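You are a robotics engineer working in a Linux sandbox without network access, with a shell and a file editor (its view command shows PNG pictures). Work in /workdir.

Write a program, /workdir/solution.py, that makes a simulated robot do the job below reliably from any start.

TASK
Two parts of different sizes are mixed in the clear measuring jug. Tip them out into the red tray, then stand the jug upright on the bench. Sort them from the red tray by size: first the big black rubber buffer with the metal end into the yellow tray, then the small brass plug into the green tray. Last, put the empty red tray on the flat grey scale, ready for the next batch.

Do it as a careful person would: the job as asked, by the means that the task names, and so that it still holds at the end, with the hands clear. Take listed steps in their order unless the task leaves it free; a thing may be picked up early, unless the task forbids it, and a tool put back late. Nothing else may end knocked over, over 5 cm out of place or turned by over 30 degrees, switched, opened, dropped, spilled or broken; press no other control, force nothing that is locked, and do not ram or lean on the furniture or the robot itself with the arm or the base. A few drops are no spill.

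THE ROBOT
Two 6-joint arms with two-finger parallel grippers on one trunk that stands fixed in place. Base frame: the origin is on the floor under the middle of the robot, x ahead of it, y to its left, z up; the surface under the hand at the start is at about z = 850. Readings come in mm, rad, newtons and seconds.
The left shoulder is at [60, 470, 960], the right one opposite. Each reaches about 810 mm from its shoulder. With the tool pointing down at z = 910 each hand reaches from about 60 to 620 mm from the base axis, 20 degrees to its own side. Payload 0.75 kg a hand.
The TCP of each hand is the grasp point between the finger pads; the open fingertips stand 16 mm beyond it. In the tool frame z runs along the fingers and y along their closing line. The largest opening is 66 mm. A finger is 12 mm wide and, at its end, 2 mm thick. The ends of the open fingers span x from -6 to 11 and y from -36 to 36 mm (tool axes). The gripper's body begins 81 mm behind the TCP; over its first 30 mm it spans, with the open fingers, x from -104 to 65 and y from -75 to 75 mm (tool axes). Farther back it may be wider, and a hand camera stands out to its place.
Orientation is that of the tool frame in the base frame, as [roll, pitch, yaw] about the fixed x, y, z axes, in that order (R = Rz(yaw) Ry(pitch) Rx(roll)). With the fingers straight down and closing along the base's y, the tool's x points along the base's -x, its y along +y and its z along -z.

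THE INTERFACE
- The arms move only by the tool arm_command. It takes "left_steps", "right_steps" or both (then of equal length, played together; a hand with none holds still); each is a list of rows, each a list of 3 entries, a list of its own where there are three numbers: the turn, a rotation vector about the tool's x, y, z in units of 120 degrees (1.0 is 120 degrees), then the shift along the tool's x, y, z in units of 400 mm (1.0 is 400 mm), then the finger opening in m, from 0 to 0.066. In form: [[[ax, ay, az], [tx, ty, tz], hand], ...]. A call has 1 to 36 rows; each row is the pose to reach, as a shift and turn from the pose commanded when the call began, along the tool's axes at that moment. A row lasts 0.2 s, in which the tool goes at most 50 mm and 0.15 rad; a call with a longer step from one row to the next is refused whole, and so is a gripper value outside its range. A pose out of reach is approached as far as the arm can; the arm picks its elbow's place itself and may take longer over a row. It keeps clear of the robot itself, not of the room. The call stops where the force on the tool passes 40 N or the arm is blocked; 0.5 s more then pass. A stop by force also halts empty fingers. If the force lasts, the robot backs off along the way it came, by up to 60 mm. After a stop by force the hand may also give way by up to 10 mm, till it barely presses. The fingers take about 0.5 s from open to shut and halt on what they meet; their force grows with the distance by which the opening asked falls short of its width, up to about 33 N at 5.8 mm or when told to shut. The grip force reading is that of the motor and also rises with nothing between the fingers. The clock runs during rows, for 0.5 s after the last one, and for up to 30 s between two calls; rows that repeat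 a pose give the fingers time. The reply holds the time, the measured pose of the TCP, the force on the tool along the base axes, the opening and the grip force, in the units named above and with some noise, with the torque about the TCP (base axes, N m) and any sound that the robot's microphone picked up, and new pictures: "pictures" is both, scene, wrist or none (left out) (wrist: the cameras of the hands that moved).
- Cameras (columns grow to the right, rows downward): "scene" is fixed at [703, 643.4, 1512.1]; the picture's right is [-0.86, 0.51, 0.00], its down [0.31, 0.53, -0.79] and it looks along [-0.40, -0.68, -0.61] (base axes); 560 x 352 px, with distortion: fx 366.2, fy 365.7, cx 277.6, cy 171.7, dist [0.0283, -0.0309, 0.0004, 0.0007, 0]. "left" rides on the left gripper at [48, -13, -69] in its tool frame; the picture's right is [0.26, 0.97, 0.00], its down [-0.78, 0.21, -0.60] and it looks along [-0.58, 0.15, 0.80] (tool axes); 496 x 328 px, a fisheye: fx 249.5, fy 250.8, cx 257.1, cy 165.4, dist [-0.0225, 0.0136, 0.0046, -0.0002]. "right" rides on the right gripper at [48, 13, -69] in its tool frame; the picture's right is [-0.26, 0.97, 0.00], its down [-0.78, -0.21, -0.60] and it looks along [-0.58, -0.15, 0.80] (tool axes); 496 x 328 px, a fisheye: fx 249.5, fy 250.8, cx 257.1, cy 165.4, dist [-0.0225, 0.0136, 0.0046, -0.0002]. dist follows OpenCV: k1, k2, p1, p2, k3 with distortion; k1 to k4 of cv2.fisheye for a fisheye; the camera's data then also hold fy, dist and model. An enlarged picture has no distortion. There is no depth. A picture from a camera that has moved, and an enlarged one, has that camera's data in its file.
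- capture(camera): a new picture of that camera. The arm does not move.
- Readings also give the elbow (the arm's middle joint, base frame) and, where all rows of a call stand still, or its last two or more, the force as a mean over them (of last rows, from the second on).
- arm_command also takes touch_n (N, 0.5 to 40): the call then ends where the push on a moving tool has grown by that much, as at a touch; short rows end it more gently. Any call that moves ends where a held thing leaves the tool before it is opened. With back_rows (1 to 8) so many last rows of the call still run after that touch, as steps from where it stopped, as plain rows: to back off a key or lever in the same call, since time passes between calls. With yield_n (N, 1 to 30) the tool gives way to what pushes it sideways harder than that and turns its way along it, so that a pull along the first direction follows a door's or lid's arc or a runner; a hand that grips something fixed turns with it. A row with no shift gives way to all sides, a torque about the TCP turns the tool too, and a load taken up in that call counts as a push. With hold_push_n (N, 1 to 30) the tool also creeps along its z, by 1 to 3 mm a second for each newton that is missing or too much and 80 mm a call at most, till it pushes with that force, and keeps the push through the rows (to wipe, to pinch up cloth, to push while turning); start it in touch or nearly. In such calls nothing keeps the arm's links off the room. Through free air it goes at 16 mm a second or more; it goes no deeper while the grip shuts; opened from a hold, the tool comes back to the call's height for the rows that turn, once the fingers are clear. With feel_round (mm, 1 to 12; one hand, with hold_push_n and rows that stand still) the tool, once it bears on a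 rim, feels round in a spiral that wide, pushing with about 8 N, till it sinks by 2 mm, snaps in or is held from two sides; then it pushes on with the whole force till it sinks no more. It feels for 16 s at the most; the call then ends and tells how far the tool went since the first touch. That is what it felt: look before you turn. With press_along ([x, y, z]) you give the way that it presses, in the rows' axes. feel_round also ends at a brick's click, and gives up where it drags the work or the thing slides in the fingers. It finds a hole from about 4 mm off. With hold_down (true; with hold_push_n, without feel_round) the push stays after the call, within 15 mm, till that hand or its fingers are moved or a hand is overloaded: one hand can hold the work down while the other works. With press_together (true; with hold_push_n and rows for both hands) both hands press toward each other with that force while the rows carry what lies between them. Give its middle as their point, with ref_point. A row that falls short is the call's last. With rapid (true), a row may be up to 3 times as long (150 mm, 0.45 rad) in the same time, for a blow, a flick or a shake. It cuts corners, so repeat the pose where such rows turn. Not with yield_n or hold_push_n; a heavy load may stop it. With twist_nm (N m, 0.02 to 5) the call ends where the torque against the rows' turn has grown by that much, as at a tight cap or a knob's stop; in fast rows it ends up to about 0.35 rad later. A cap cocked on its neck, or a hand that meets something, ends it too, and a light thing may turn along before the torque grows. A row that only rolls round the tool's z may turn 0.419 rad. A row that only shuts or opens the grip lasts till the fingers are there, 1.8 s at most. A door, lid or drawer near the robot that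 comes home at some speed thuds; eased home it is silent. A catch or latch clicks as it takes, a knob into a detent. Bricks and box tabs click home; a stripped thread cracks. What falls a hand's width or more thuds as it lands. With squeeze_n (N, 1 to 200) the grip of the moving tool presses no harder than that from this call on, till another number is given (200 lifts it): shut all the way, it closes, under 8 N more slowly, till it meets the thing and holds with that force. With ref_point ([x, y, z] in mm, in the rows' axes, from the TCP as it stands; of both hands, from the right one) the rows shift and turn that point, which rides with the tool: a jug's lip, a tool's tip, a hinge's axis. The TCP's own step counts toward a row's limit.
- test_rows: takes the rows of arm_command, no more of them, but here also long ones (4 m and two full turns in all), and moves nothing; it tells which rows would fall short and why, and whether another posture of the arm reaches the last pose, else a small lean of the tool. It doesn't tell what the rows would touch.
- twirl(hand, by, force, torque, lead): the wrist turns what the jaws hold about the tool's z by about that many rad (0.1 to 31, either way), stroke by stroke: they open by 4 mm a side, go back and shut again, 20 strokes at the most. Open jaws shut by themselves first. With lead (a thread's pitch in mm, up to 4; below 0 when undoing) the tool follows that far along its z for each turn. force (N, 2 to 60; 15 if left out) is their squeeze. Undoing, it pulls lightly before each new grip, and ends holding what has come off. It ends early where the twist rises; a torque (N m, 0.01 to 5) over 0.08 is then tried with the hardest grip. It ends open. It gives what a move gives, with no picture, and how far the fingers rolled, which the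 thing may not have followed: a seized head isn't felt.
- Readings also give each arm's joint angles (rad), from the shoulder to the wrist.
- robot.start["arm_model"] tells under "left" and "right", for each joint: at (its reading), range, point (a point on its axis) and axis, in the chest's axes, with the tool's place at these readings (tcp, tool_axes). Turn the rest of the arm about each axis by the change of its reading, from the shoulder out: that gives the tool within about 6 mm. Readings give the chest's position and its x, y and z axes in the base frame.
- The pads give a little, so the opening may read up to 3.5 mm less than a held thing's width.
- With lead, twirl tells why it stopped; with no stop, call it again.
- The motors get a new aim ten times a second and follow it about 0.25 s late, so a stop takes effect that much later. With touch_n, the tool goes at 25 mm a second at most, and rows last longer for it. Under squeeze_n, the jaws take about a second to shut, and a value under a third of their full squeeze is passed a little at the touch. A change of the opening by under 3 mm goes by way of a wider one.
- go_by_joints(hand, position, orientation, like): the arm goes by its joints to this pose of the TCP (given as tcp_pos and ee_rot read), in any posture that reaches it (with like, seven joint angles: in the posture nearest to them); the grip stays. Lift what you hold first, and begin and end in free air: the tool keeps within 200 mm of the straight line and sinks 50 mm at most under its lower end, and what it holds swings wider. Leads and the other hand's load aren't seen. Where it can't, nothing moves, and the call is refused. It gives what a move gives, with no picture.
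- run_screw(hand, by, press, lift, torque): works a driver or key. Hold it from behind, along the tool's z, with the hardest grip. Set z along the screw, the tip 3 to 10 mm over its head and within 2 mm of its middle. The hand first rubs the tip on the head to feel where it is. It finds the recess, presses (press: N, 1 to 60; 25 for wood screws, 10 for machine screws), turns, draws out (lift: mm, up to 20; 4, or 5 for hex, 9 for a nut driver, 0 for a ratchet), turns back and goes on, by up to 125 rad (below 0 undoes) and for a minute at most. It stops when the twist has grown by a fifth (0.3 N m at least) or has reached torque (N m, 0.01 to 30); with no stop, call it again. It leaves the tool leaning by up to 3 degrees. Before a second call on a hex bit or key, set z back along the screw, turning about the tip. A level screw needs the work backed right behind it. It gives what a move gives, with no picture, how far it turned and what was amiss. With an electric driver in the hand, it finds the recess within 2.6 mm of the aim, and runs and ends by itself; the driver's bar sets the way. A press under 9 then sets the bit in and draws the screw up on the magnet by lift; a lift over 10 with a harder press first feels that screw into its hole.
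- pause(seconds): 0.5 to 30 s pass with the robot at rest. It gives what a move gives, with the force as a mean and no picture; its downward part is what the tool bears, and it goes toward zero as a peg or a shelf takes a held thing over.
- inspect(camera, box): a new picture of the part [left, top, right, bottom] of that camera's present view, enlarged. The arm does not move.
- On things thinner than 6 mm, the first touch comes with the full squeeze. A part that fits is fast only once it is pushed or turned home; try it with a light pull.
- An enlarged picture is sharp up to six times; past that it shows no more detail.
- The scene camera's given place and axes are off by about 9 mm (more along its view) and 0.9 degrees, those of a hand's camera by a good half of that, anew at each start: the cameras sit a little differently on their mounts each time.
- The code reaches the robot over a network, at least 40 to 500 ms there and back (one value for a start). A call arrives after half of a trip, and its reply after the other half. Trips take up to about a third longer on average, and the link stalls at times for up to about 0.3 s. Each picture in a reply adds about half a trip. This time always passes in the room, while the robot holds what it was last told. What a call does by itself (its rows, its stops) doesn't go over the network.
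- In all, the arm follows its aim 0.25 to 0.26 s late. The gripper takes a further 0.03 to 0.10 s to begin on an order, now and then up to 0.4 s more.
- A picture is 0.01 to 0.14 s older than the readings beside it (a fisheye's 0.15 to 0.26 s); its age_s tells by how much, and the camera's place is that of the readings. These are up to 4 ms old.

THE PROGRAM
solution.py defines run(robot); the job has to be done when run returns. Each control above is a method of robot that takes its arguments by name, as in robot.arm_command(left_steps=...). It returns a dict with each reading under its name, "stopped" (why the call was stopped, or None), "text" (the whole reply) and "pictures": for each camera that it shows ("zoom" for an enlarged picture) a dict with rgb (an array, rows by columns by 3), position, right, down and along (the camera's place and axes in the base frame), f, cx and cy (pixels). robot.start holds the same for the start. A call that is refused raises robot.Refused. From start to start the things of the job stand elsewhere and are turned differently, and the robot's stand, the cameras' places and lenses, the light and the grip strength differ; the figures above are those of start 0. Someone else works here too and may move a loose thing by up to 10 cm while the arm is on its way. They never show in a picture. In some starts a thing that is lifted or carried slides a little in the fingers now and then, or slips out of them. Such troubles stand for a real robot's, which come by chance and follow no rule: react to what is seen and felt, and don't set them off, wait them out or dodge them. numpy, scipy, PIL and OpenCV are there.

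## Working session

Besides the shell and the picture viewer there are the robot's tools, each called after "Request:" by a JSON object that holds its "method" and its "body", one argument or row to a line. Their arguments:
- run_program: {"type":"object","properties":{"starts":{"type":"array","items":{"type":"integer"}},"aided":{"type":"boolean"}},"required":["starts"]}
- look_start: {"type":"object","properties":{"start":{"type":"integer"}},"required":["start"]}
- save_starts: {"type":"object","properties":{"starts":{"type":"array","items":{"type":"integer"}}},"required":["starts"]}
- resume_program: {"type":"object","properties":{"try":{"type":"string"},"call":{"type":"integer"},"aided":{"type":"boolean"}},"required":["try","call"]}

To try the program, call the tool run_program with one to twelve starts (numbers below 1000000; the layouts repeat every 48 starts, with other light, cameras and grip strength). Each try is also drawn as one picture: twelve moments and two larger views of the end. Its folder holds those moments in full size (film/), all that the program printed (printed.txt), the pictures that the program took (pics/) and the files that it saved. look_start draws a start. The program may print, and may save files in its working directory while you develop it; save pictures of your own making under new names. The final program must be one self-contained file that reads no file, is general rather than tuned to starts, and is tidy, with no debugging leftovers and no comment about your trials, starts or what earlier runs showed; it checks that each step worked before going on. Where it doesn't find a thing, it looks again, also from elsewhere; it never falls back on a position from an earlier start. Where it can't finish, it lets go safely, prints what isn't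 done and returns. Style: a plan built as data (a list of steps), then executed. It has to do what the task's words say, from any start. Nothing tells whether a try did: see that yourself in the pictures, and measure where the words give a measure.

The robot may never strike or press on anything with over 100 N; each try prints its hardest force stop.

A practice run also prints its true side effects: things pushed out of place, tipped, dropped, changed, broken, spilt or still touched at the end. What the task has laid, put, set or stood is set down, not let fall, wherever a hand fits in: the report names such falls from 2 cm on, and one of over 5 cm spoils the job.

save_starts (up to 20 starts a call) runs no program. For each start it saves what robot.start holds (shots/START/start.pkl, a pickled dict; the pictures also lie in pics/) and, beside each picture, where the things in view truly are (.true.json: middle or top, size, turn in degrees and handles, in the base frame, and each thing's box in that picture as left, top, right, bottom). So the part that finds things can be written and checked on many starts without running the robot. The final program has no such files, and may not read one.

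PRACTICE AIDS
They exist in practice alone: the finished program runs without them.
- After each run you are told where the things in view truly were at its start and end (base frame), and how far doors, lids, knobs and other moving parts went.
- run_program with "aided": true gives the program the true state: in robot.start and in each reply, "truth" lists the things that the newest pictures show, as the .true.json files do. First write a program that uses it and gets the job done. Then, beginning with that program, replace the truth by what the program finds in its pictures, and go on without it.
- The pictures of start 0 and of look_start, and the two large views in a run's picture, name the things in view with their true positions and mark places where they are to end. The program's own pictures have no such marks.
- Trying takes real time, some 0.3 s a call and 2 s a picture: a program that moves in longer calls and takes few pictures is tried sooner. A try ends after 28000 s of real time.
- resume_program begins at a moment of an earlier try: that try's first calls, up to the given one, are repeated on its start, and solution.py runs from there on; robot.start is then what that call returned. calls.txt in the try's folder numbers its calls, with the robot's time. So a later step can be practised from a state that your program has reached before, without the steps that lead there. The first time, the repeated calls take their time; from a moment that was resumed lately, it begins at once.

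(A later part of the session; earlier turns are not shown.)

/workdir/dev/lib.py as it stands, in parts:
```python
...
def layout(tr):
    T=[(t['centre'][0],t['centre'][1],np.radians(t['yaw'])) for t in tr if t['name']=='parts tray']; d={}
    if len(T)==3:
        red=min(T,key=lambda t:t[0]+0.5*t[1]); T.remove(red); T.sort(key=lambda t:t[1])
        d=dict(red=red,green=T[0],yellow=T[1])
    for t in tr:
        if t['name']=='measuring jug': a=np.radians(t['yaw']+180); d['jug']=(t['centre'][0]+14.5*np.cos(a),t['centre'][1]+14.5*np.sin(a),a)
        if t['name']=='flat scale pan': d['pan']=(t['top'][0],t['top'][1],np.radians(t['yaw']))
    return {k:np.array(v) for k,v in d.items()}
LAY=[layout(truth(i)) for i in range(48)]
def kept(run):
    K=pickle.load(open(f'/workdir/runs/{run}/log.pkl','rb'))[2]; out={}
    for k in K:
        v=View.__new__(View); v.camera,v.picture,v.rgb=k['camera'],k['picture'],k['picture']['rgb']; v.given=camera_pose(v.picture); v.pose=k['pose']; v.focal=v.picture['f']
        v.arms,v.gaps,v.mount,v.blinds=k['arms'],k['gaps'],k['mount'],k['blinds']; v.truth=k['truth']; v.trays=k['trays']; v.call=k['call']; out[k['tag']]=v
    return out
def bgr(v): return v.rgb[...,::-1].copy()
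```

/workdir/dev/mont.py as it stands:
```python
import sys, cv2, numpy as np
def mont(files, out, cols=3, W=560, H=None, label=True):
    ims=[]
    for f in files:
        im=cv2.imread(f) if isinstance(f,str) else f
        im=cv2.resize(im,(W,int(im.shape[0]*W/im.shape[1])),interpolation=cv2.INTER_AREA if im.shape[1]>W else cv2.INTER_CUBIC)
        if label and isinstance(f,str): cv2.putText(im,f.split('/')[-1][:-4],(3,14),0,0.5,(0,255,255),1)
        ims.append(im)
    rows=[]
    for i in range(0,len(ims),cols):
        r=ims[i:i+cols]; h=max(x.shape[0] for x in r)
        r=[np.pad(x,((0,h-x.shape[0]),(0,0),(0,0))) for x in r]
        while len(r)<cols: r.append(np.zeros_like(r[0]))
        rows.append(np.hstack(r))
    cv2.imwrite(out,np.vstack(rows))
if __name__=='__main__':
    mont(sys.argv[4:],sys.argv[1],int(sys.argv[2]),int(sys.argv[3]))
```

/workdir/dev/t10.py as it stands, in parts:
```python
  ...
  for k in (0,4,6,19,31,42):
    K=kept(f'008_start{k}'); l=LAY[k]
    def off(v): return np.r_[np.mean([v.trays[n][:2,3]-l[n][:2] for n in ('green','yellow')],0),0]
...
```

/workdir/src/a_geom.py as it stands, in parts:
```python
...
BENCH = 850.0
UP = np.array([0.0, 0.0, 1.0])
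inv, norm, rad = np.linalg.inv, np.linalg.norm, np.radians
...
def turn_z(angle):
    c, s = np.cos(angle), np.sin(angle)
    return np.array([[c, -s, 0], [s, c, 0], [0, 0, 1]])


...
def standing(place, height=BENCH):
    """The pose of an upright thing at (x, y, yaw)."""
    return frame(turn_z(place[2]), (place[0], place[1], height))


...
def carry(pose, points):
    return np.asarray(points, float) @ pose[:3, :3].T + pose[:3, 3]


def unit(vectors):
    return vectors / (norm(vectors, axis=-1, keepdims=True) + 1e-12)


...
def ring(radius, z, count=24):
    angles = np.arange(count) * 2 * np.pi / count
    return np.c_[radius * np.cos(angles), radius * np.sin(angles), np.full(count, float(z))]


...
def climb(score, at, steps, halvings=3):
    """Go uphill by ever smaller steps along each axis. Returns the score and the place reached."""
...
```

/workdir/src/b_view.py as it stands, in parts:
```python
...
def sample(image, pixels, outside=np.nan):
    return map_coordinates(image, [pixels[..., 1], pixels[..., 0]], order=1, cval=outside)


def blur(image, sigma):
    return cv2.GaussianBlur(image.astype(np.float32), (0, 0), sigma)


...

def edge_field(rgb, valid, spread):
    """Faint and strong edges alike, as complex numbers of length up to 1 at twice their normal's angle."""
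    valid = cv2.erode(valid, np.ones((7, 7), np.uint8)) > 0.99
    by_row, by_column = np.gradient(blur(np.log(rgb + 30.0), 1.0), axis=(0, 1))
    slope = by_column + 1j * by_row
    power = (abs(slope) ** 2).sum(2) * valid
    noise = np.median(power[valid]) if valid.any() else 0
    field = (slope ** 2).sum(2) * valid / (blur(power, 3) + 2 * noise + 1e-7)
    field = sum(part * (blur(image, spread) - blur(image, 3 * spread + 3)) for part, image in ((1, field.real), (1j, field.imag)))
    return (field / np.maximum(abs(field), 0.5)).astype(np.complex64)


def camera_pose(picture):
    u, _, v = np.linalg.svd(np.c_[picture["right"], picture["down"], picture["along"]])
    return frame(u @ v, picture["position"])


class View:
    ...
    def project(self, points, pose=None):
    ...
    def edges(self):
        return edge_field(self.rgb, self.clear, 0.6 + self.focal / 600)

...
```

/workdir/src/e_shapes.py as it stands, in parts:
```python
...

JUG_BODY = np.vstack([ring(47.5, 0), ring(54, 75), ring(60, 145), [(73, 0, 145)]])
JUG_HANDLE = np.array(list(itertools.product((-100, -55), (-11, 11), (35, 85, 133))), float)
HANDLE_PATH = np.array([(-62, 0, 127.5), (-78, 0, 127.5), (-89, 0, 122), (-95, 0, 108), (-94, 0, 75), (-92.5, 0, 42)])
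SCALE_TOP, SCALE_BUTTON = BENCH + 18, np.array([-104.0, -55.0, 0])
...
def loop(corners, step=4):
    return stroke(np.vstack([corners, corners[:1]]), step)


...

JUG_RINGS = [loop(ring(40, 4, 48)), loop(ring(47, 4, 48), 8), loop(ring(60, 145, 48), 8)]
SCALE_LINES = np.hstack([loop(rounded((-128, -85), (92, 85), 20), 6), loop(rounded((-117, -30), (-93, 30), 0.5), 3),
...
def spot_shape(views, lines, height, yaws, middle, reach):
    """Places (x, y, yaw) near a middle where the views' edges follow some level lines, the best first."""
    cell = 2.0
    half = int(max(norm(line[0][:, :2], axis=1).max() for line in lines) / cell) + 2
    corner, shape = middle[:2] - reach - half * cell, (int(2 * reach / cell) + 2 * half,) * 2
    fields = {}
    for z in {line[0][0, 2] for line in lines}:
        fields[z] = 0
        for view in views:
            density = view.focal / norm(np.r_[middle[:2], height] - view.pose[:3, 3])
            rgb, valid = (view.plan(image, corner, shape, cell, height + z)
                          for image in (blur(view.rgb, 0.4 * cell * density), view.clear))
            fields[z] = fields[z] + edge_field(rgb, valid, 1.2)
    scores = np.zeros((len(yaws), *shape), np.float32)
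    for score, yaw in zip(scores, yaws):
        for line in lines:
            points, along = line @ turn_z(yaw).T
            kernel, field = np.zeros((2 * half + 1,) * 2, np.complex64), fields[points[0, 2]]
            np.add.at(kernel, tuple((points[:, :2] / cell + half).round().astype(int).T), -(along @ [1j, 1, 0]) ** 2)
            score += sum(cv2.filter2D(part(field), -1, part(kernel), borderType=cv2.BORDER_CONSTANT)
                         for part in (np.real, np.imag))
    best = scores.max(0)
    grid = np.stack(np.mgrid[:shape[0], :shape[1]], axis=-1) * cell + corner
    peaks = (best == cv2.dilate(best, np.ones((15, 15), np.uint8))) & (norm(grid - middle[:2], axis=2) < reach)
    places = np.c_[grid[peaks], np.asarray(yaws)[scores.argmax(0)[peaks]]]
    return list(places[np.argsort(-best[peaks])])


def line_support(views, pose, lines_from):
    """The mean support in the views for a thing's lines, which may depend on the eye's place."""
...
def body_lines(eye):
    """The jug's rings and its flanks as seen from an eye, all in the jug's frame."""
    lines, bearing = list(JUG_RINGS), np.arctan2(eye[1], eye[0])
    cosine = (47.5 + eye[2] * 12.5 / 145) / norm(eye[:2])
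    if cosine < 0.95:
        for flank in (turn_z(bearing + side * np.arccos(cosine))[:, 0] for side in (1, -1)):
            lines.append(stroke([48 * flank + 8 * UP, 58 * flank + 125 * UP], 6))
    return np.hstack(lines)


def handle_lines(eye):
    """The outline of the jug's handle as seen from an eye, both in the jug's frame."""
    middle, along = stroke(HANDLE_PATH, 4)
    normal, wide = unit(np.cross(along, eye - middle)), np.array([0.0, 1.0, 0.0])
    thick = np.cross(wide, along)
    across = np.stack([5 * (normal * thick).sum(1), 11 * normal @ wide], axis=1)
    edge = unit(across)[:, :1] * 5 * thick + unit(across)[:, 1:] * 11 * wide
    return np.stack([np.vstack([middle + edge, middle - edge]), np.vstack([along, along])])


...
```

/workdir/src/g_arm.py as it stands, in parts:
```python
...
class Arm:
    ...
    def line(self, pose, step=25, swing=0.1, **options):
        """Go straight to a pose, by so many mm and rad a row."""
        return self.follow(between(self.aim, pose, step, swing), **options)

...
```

View /workdir/dev/m.png

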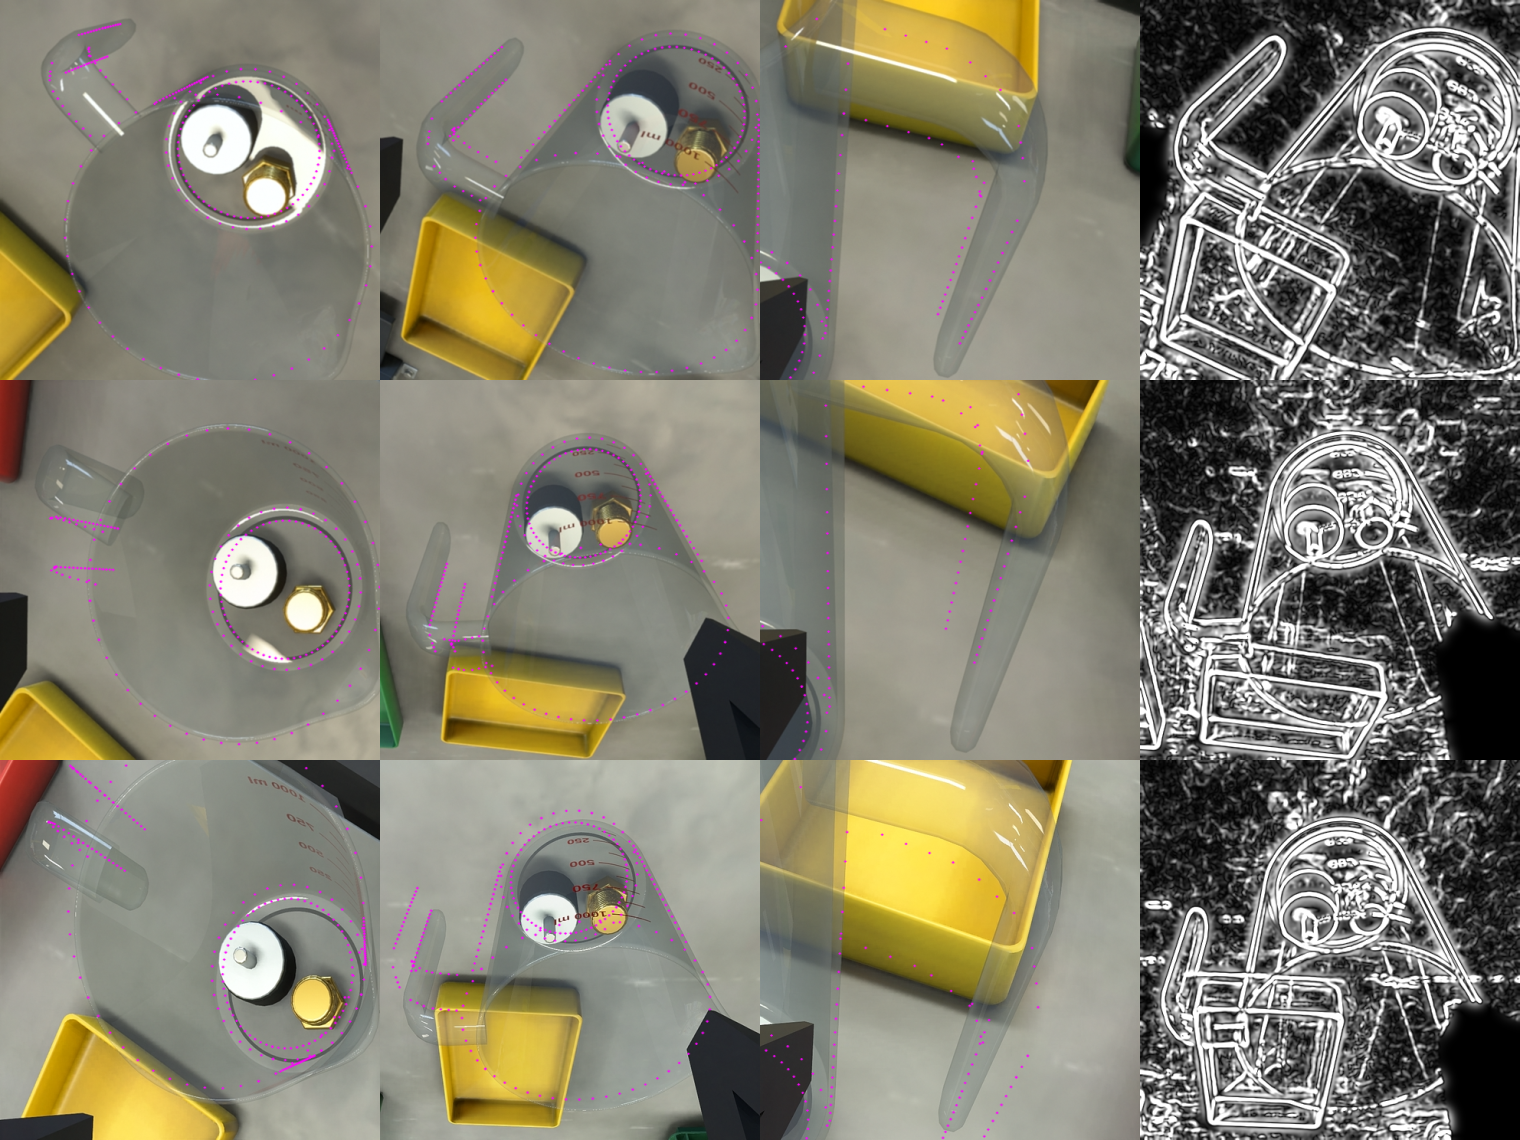

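```bash
cd /workdir/dev; cat > t11.py <<'E'
from lib import *
from scipy.optimize import least_squares
views=[]
for k in (0,4,6,19,31,42):
    K=kept(f'008_start{k}'); l=LAY[k]
    for t in ('jug0z','jug1z','jug2z','emptyz'):
        v=K[t]; off=np.r_[np.mean([v.trays[n][:2,3]-l[n][:2] for n in ('green','yellow')],0),0]
        pl=layout([x for x in v.truth if x['name']=='measuring jug']).get('jug',l['jug'])+off; views.append((v,pl,t))
# params
names='r1 z1 r2 z2 r3 z3 f0 f1 hx0 hx1 hx2 hz hcx hcz ht hw'.split()
p0=np.array([40,4,47.5,2,60,145,48,58,-95,-94,-92.5,127.5,-89,122,5,11.])
def lines(p,eye):
    d=dict(zip(names,p)); L=[]; 
    for r,z,n in ((d['r1'],d['z1'],48),(d['r2'],d['z2'],36)): P=ring(r,z,n); L.append(np.stack([P,unit(np.cross(UP,P*[1,1,0]))]))
    P=ring(d['r3'],d['z3'],48)[5:-4]; L.append(np.stack([P,unit(np.cross(UP,P*[1,1,0]))]))
    b=np.arctan2(eye[1],eye[0]); c=(47.5+eye[2]*12.5/145)/norm(eye[:2])
    for s in (1,-1):
        f=turn_z(b+s*np.arccos(min(c,0.999)))[:,0]; A,B=d['f0']*f+8*UP,d['f1']*f+125*UP; L.append(np.stack([A+(B-A)*np.linspace(0,1,15)[:,None],np.tile(unit(B-A),(15,1))]))
    path=np.array([(-62,0,d['hz']),(-78,0,d['hz']),(d['hcx'],0,d['hcz']),(d['hx0'],0,108),(d['hx1'],0,75),(d['hx2'],0,42)]); M=[];A=[]
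    for a,b_,n in zip(path,path[1:],(4,2,3,8,8)): M+=list(a+(b_-a)*((np.arange(n)+.5)/n)[:,None]); A+=[unit(b_-a)]*n
    M,A=np.array(M),np.array(A); nrm=unit(np.cross(A,eye-M)); w=np.array([0,1.,0]); th=np.cross(w,A); ac=unit(np.stack([d['ht']*(nrm*th).sum(1),d['hw']*nrm@w],1)); e=ac[:,:1]*d['ht']*th+ac[:,1:]*d['hw']*w
    L.append(np.stack([np.vstack([M+e,M-e]),np.vstack([A,A])]))
    ok=np.ones(sum(x.shape[1] for x in L),bool); i=48+36+39; ok[i:i+30]=c<0.9
    return np.hstack(L),ok
def pose(pl,x): return standing(pl+[x[0],x[1],x[3]/100],BENCH+x[2])
def proj(v,pl,x,p):
    P=pose(pl,x); (a,b),ok=lines(p,carry(inv(standing(pl)),v.pose[:3,3])); px=v.project(carry(P,a)); t=unit(v.project(carry(P,a+0.3*b))-px); return px,t,ok,v.focal/norm(carry(P,a)-v.pose[:3,3],axis=1)
def prof(v,px,t,den,R):
    n=t[:,::-1]*[1,-1]; s=np.linspace(-R,R,int(R*8)+1); pts=px[:,None]+s[None,:,None]*den[:,None,None]*n[:,None]
    return -(sample(v.edges,pts,0)*np.conj(t@[1,1j])[:,None]**2).real,s,n
X=np.zeros((len(views),4)); p=p0.copy()
for v,_,_ in views: v.__dict__['edges']=edge_field(v.rgb,v.clear,1.6)
for i,(v,pl,t) in enumerate(views):
    def sc(x):
        px,t,ok,den=proj(v,pl,x,p); a,s,_=prof(v,px,t,den,2); return (a*(1-0.1*s**2)).max(1)[ok].sum()-0.05*x@x
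    X[i]=max((climb(sc,[a,b,0,0],(2,2,2,2),1) for a in (-4,0,4) for b in (-4,0,4)),key=lambda r:r[0])[1]
for it,R in enumerate((3,2.5,2,1.5,1.5)):
    obs=[]
    for (v,pl,t),x in zip(views,X):
        px,t,ok,den=proj(v,pl,x,p); a,s,n=prof(v,px,t,den,R); w=np.clip(a-0.4,0,1)**2; g=ok&(a.max(1)>0.6); o=(w*s).sum(1)/(w.sum(1)+1e-6); obs.append((g,px+(o*den)[:,None]*n,n,den))
    def res(z):
        pp,XX=z[:len(p0)],z[len(p0):].reshape(-1,4); r=[(pp-p0)/3,(XX/[5,5,1.5,1.5]).ravel()]
        for (v,pl,t),x,(g,q,n,den) in zip(views,XX,obs): r.append((((proj(v,pl,x,pp)[0]-q)*n).sum(1)/den)[g])
        return np.concatenate(r)
    z=least_squares(res,np.r_[p,X.ravel()],loss='soft_l1',f_scale=0.5,max_nfev=4).x; p,X=z[:len(p0)],z[len(p0):].reshape(-1,4)
    print(dict(zip(names,p.round(1).tolist())))
print(X.reshape(6,16).round(0))
ims=[]
for (v,pl,t),x in list(zip(views,X))[4:12]:
    im=bgr(v); px,_,ok,_=proj(v,pl,x,p)
    for q in px[ok]: cv2.circle(im,tuple((q*8).astype(int)),8,(255,0,255),-1,cv2.LINE_AA,3)
    ims.append(im)
mont(ims,'m.png',4,400)
E
time python t11.py
```

```text
{'r1': 40.4, 'z1': 2.9, 'r2': 48.6, 'z2': 0.9, 'r3': 59.0, 'z3': 145.4, 'f0': 50.1, 'f1': 56.3, 'hx0': -95.9, 'hx1': -94.5, 'hx2': -93.4, 'hz': 129.7, 'hcx': -89.8, 'hcz': 121.7, 'ht': 5.3, 'hw': 11.3}
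{'r1': 41.6, 'z1': -4.4, 'r2': 49.9, 'z2': -5.7, 'r3': 59.8, 'z3': 141.7, 'f0': 51.6, 'f1': 58.2, 'hx0': -98.8, 'hx1': -97.6, 'hx2': -96.2, 'hz': 129.1, 'hcx': -91.2, 'hcz': 120.7, 'ht': 5.8, 'hw': 11.8}
{'r1': 41.5, 'z1': -4.5, 'r2': 50.0, 'z2': -5.8, 'r3': 59.7, 'z3': 141.9, 'f0': 51.9, 'f1': 58.3, 'hx0': -99.3, 'hx1': -97.5, 'hx2': -96.4, 'hz': 128.0, 'hcx': -90.4, 'hcz': 121.1, 'ht': 5.8, 'hw': 11.7}
{'r1': 41.8, 'z1': -6.7, 'r2': 50.2, 'z2': -7.8, 'r3': 60.0, 'z3': 140.6, 'f0': 52.4, 'f1': 59.0, 'hx0': -98.9, 'hx1': -97.7, 'hx2': -96.5, 'hz': 126.9, 'hcx': -89.8, 'hcz': 123.4, 'ht': 5.7, 'hw': 11.8}
{'r1': 41.8, 'z1': -6.9, 'r2': 50.2, 'z2': -7.9, 'r3': 60.0, 'z3': 140.6, 'f0': 52.3, 'f1': 59.4, 'hx0': -98.8, 'hx1': -97.6, 'hx2': -96.4, 'hz': 126.7, 'hcx': -89.5, 'hcz': 124.5, 'ht': 5.8, 'hw': 11.8}
[[ 2.  5. -1.  2.  4.  5.  2.  2.  3.  5. -2.  1.  1.  3.  0. -1.]
 [-1.  1. -3. -0.  1.  3.  4.  3.  4.  5. -3. -1. -0. -0.  1.  0.]
 [-3. -1.  1.  3.  2.  4.  4.  2.  4.  6. -2. -3.  1.  0. -1. -0.]
 [-1.  2. -2. -0. -1.  2.  4.  3. -0.  1.  0.  1. -1. -1. -0. -0.]
 [-1.  4.  2.  0. -1.  4.  5.  3.  1.  4.  6.  0. -2.  0. -3. -0.]
 [ 0.  2.  0.  0.  2.  3.  4.  3.  2.  1. -0. -1. -1. -1.  1. -0.]]
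real	1m38.139s
user	1m39.261s
sys	0m0.667s
```

View /workdir/dev/m.png

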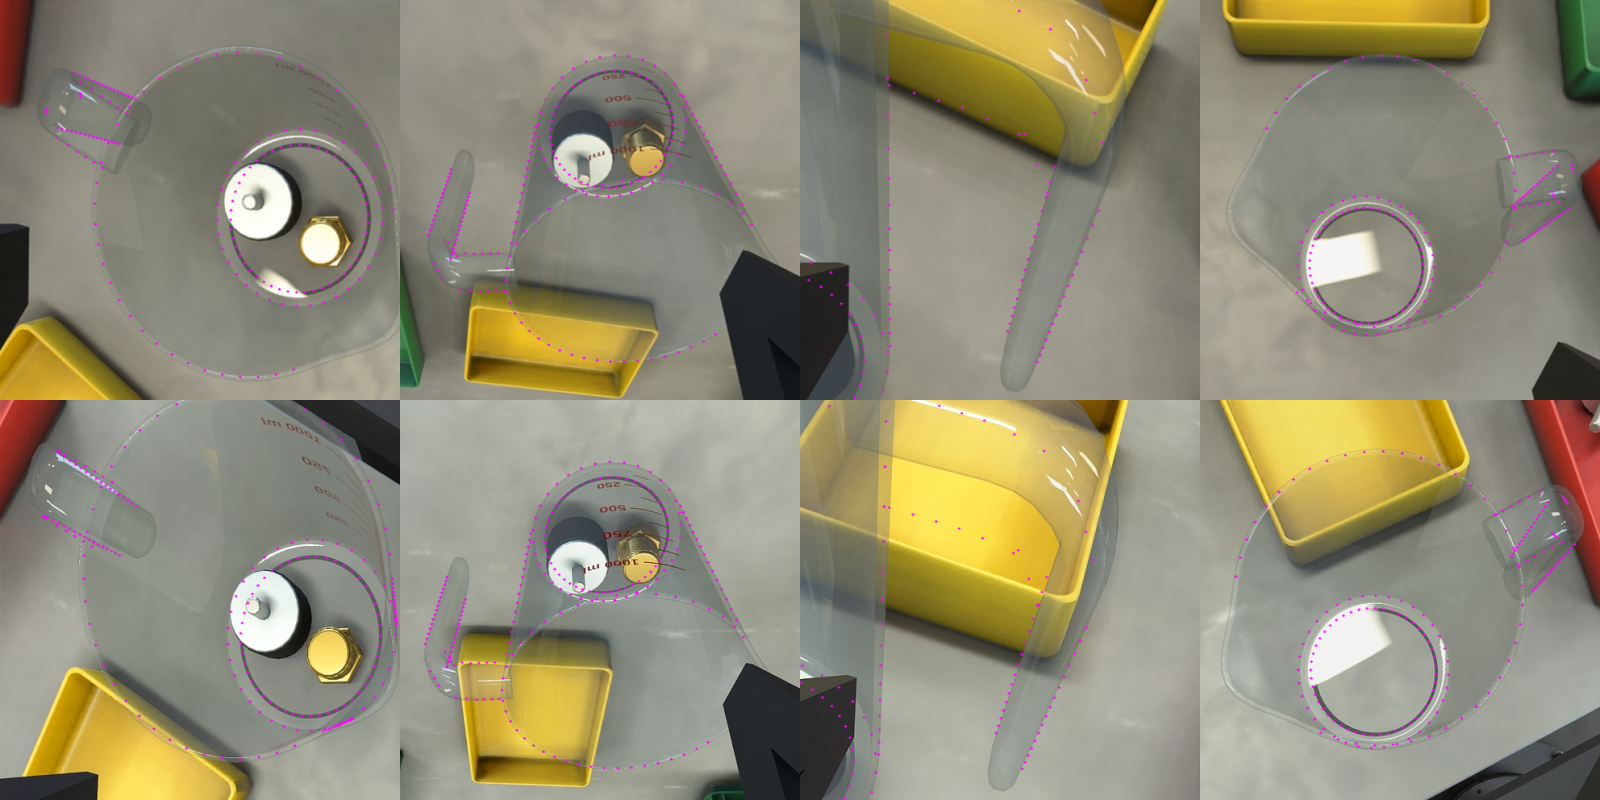

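```bash
cd /workdir; python - <<'E'
p='src/b_view.py'; s=open(p).read()
a=s.index('def edge_field('); b=s.index('def camera_pose(')
s=s[:a]+'''def edge_field(rgb, valid, size=1.0):
    """Faint and strong edges alike, as complex numbers of length up to 1 at twice their normal's angle."""
    valid = cv2.erode(valid, np.ones((2 * round(3 * size) + 1,) * 2, np.uint8)) > 0.99
    by_row, by_column = np.gradient(blur(np.log(rgb + 30.0), 0.9 * size), axis=(0, 1))
    slope = by_column + 1j * by_row
    power = (abs(slope) ** 2).sum(2) * valid
    noise = np.median(power[valid]) if valid.any() else 0
    field = (slope ** 2).sum(2) * valid / (blur(power, 3 * size) + NZ * noise + 1e-7)
    field = sum(part * (blur(image, SP * size) - DG * blur(image, 8 * size)) for part, image in ((1, field.real), (1j, field.imag)))
    return (field / np.maximum(abs(field), TH)).astype(np.complex64)


NZ,SP,DG,TH=2,1.3,0.5,0.6
'''+s[b:]
s=s.replace("edge_field(self.rgb, self.clear, 0.6 + self.focal / 600)","edge_field(self.rgb, self.clear, max(1.0, self.focal / 330))")
open(p,'w').write(s)
p='src/e_shapes.py'; s=open(p).read()
s=s.replace("edge_field(rgb, valid, 1.2)","edge_field(rgb, valid)")
s=s.replace("[(-62, 0, 127.5), (-78, 0, 127.5), (-89, 0, 122), (-95, 0, 108), (-94, 0, 75), (-92.5, 0, 42)]","[(-62, 0, 130), (-78, 0, 130), (-90, 0, 124), (-95.5, 0, 108), (-94.4, 0, 75), (-93.2, 0, 38)]")
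s=s.replace("[loop(ring(40, 4, 48)), loop(ring(47, 4, 48), 8), loop(ring(60, 145, 48), 8)]","[loop(ring(40.5, 2, 48), 6), loop(ring(48.7, 2, 48), 8), loop(ring(59, 145, 48), 7)]")
s=s.replace("(47.5 + eye[2] * 12.5 / 145)","(49.5 + eye[2] * 9.5 / 145)").replace("[48 * flank + 8 * UP, 58 * flank + 125 * UP]","[50 * flank + 8 * UP, 57.5 * flank + 125 * UP]")
s=s.replace("np.vstack([ring(47.5, 0), ring(54, 75)","np.vstack([ring(49.5, 0), ring(55, 75)")
a=s.index("    across = np.stack([5 *"); b=s.index("    return np.stack([np.vstack([middle + edge")
s=s[:a]+'''    thick, wide = 5.4 * np.cross(wide, along), 11.3 * wide
    across = unit(np.stack([(normal * thick).sum(1), normal @ wide], axis=1))
    edge = across[:, :1] * thick + across[:, 1:] * wide
'''.replace("    thick, wide = 5.4","    thick, wide = 5.4")+s[b:]
s=s.replace("    thick = np.cross(wide, along)\n","")
open(p,'w').write(s)
E
cat > dev/t12.py <<'E'
from lib import *
import lib
D=[]
for k in (0,4,6,19,31,42):
    K=kept(f'008_start{k}'); l=LAY[k]
    for t in ('jug0','jug0z','jug1z','jug2','jug2z','emptyz'):
        v=K[t]; off=np.r_[np.mean([v.trays[n][:2,3]-l[n][:2] for n in ('green','yellow')],0),0]
        D.append((v,layout([x for x in v.truth if x['name']=='measuring jug']).get('jug',l['jug'])+off,t))
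rng=np.random.default_rng(0)
def best(v,c):
    f=lambda p:line_support([v],standing(p),lambda e:np.hstack([body_lines(e),handle_lines(e)]))
    g=sorted(((f(c+[a,b,0]),a,b) for a in range(-6,7,3) for b in range(-6,7,3)),reverse=True)
    return max((climb(f,c+[a,b,0],(1.5,1.5,0.03),1) for _,a,b in g[:2]),key=lambda r:r[0])
for P in ((2,1.3,0.5,0.6),(2,1.3,1,0.6),(6,1.3,0.5,0.4),(2,2,0.7,0.4),(2,1.3,0.7,1.0)):
    lib.NZ,lib.SP,lib.DG,lib.TH=P; R={}; rng=np.random.default_rng(0)
    for v,pl,t in D:
        v.__dict__.pop('edges',None); s,at=best(v,pl); fa=[]
        for j in range(3): a=rng.uniform(0,7); fa.append(best(v,pl+np.r_[np.cos(a),np.sin(a),0]*rng.uniform(25,80))[0])
        R.setdefault(t,[]).append((s,max(fa),*(at-pl)*[1,1,57]))
    print(P,' '.join('%s %.2f/%.2f|%.2f'%(t,np.min(r,0)[0],np.mean(r,0)[0],np.max(r,0)[1]) for t,r in R.items()))
for t,r in R.items(): print(t,np.array(r)[:,2:].round(0).astype(int).tolist())
E
cd dev; time python t12.py
```

```text
(2, 1.3, 0.5, 0.6) jug0 0.51/0.61|0.73 jug0z 0.54/0.63|0.20 jug1z 0.62/0.66|0.28 jug2 0.42/0.47|0.21 jug2z 0.39/0.44|0.27 emptyz 0.59/0.64|0.17
(2, 1.3, 1, 0.6) jug0 0.46/0.53|0.63 jug0z 0.48/0.53|0.17 jug1z 0.52/0.57|0.17 jug2 0.38/0.43|0.17 jug2z 0.30/0.37|0.22 emptyz 0.48/0.52|0.15
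(6, 1.3, 0.5, 0.4) jug0 0.54/0.64|0.76 jug0z 0.56/0.66|0.21 jug1z 0.63/0.67|0.27 jug2 0.42/0.48|0.20 jug2z 0.39/0.46|0.24 emptyz 0.63/0.68|0.17
(2, 2, 0.7, 0.4) jug0 0.54/0.66|0.78 jug0z 0.56/0.66|0.22 jug1z 0.64/0.69|0.27 jug2 0.44/0.50|0.18 jug2z 0.39/0.46|0.26 emptyz 0.62/0.67|0.19
(2, 1.3, 0.7, 1.0) jug0 0.39/0.46|0.53 jug0z 0.45/0.51|0.17 jug1z 0.52/0.56|0.23 jug2 0.34/0.40|0.17 jug2z 0.31/0.37|0.23 emptyz 0.45/0.51|0.16
jug0 [[0, 3, 0], [-2, 2, 0], [-3, 2, 1], [-2, 2, 0], [-4, 5, 0], [-3, 4, 1]]
jug0z [[-2, 3, 3], [-2, 3, 0], [-4, 0, 2], [-2, 2, 0], [-4, 6, 0], [-2, 4, 0]]
jug1z [[0, 4, 2], [-2, 3, 0], [-2, 4, -2], [-4, 2, 0], [-4, 3, 1], [-2, 2, -1]]
jug2 [[-2, 3, 3], [0, 2, -4], [2, 3, -3], [-3, 0, -5], [-2, 3, -5], [-2, -2, 0]]
jug2z [[-1, 3, 0], [-5, 3, -2], [1, 2, 1], [-7, 0, 0], [-8, 4, -2], [2, -2, -5]]
emptyz [[-2, 4, 0], [-3, 1, 0], [-2, 2, 0], [-3, -1, 0], [-5, 3, 1], [-3, 0, 0]]
real	1m37.802s
user	1m36.508s
sys	0m1.315s
```

```bash
cd /workdir; python - <<'E'
p='src/b_view.py'; s=open(p).read()
s=s.replace("NZ * noise","2 * noise").replace("SP * size","2 * size").replace("DG * blur","0.7 * blur").replace("abs(field), TH)","abs(field), 0.4)").replace("NZ,SP,DG,TH=2,1.3,0.5,0.6\n","")
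open(p,'w').write(s)
E
cd dev; cat > t8.py <<'E'
from lib import *
ims=[]
for k,t in ((0,'scene'),(0,'scale0'),(42,'scene'),(42,'scale0')):
    K=kept(f'008_start{k}'); v=K[t]; im=cv2.resize(bgr(v),None,fx=2,fy=2,interpolation=cv2.INTER_CUBIC)
    for x in range(0,im.shape[1],100): cv2.putText(im,str(x//2),(x,12),0,0.45,(0,255,255),1); cv2.line(im,(x,0),(x,20),(0,255,255))
    for y in range(100,im.shape[0],100): cv2.putText(im,str(y//2),(0,y),0,0.45,(0,255,255),1); cv2.line(im,(0,y),(20,y),(0,255,255))
    ims.append(im)
mont(ims,'m.png',2,800)
E
python t8.py
```

```text
(no output)
```

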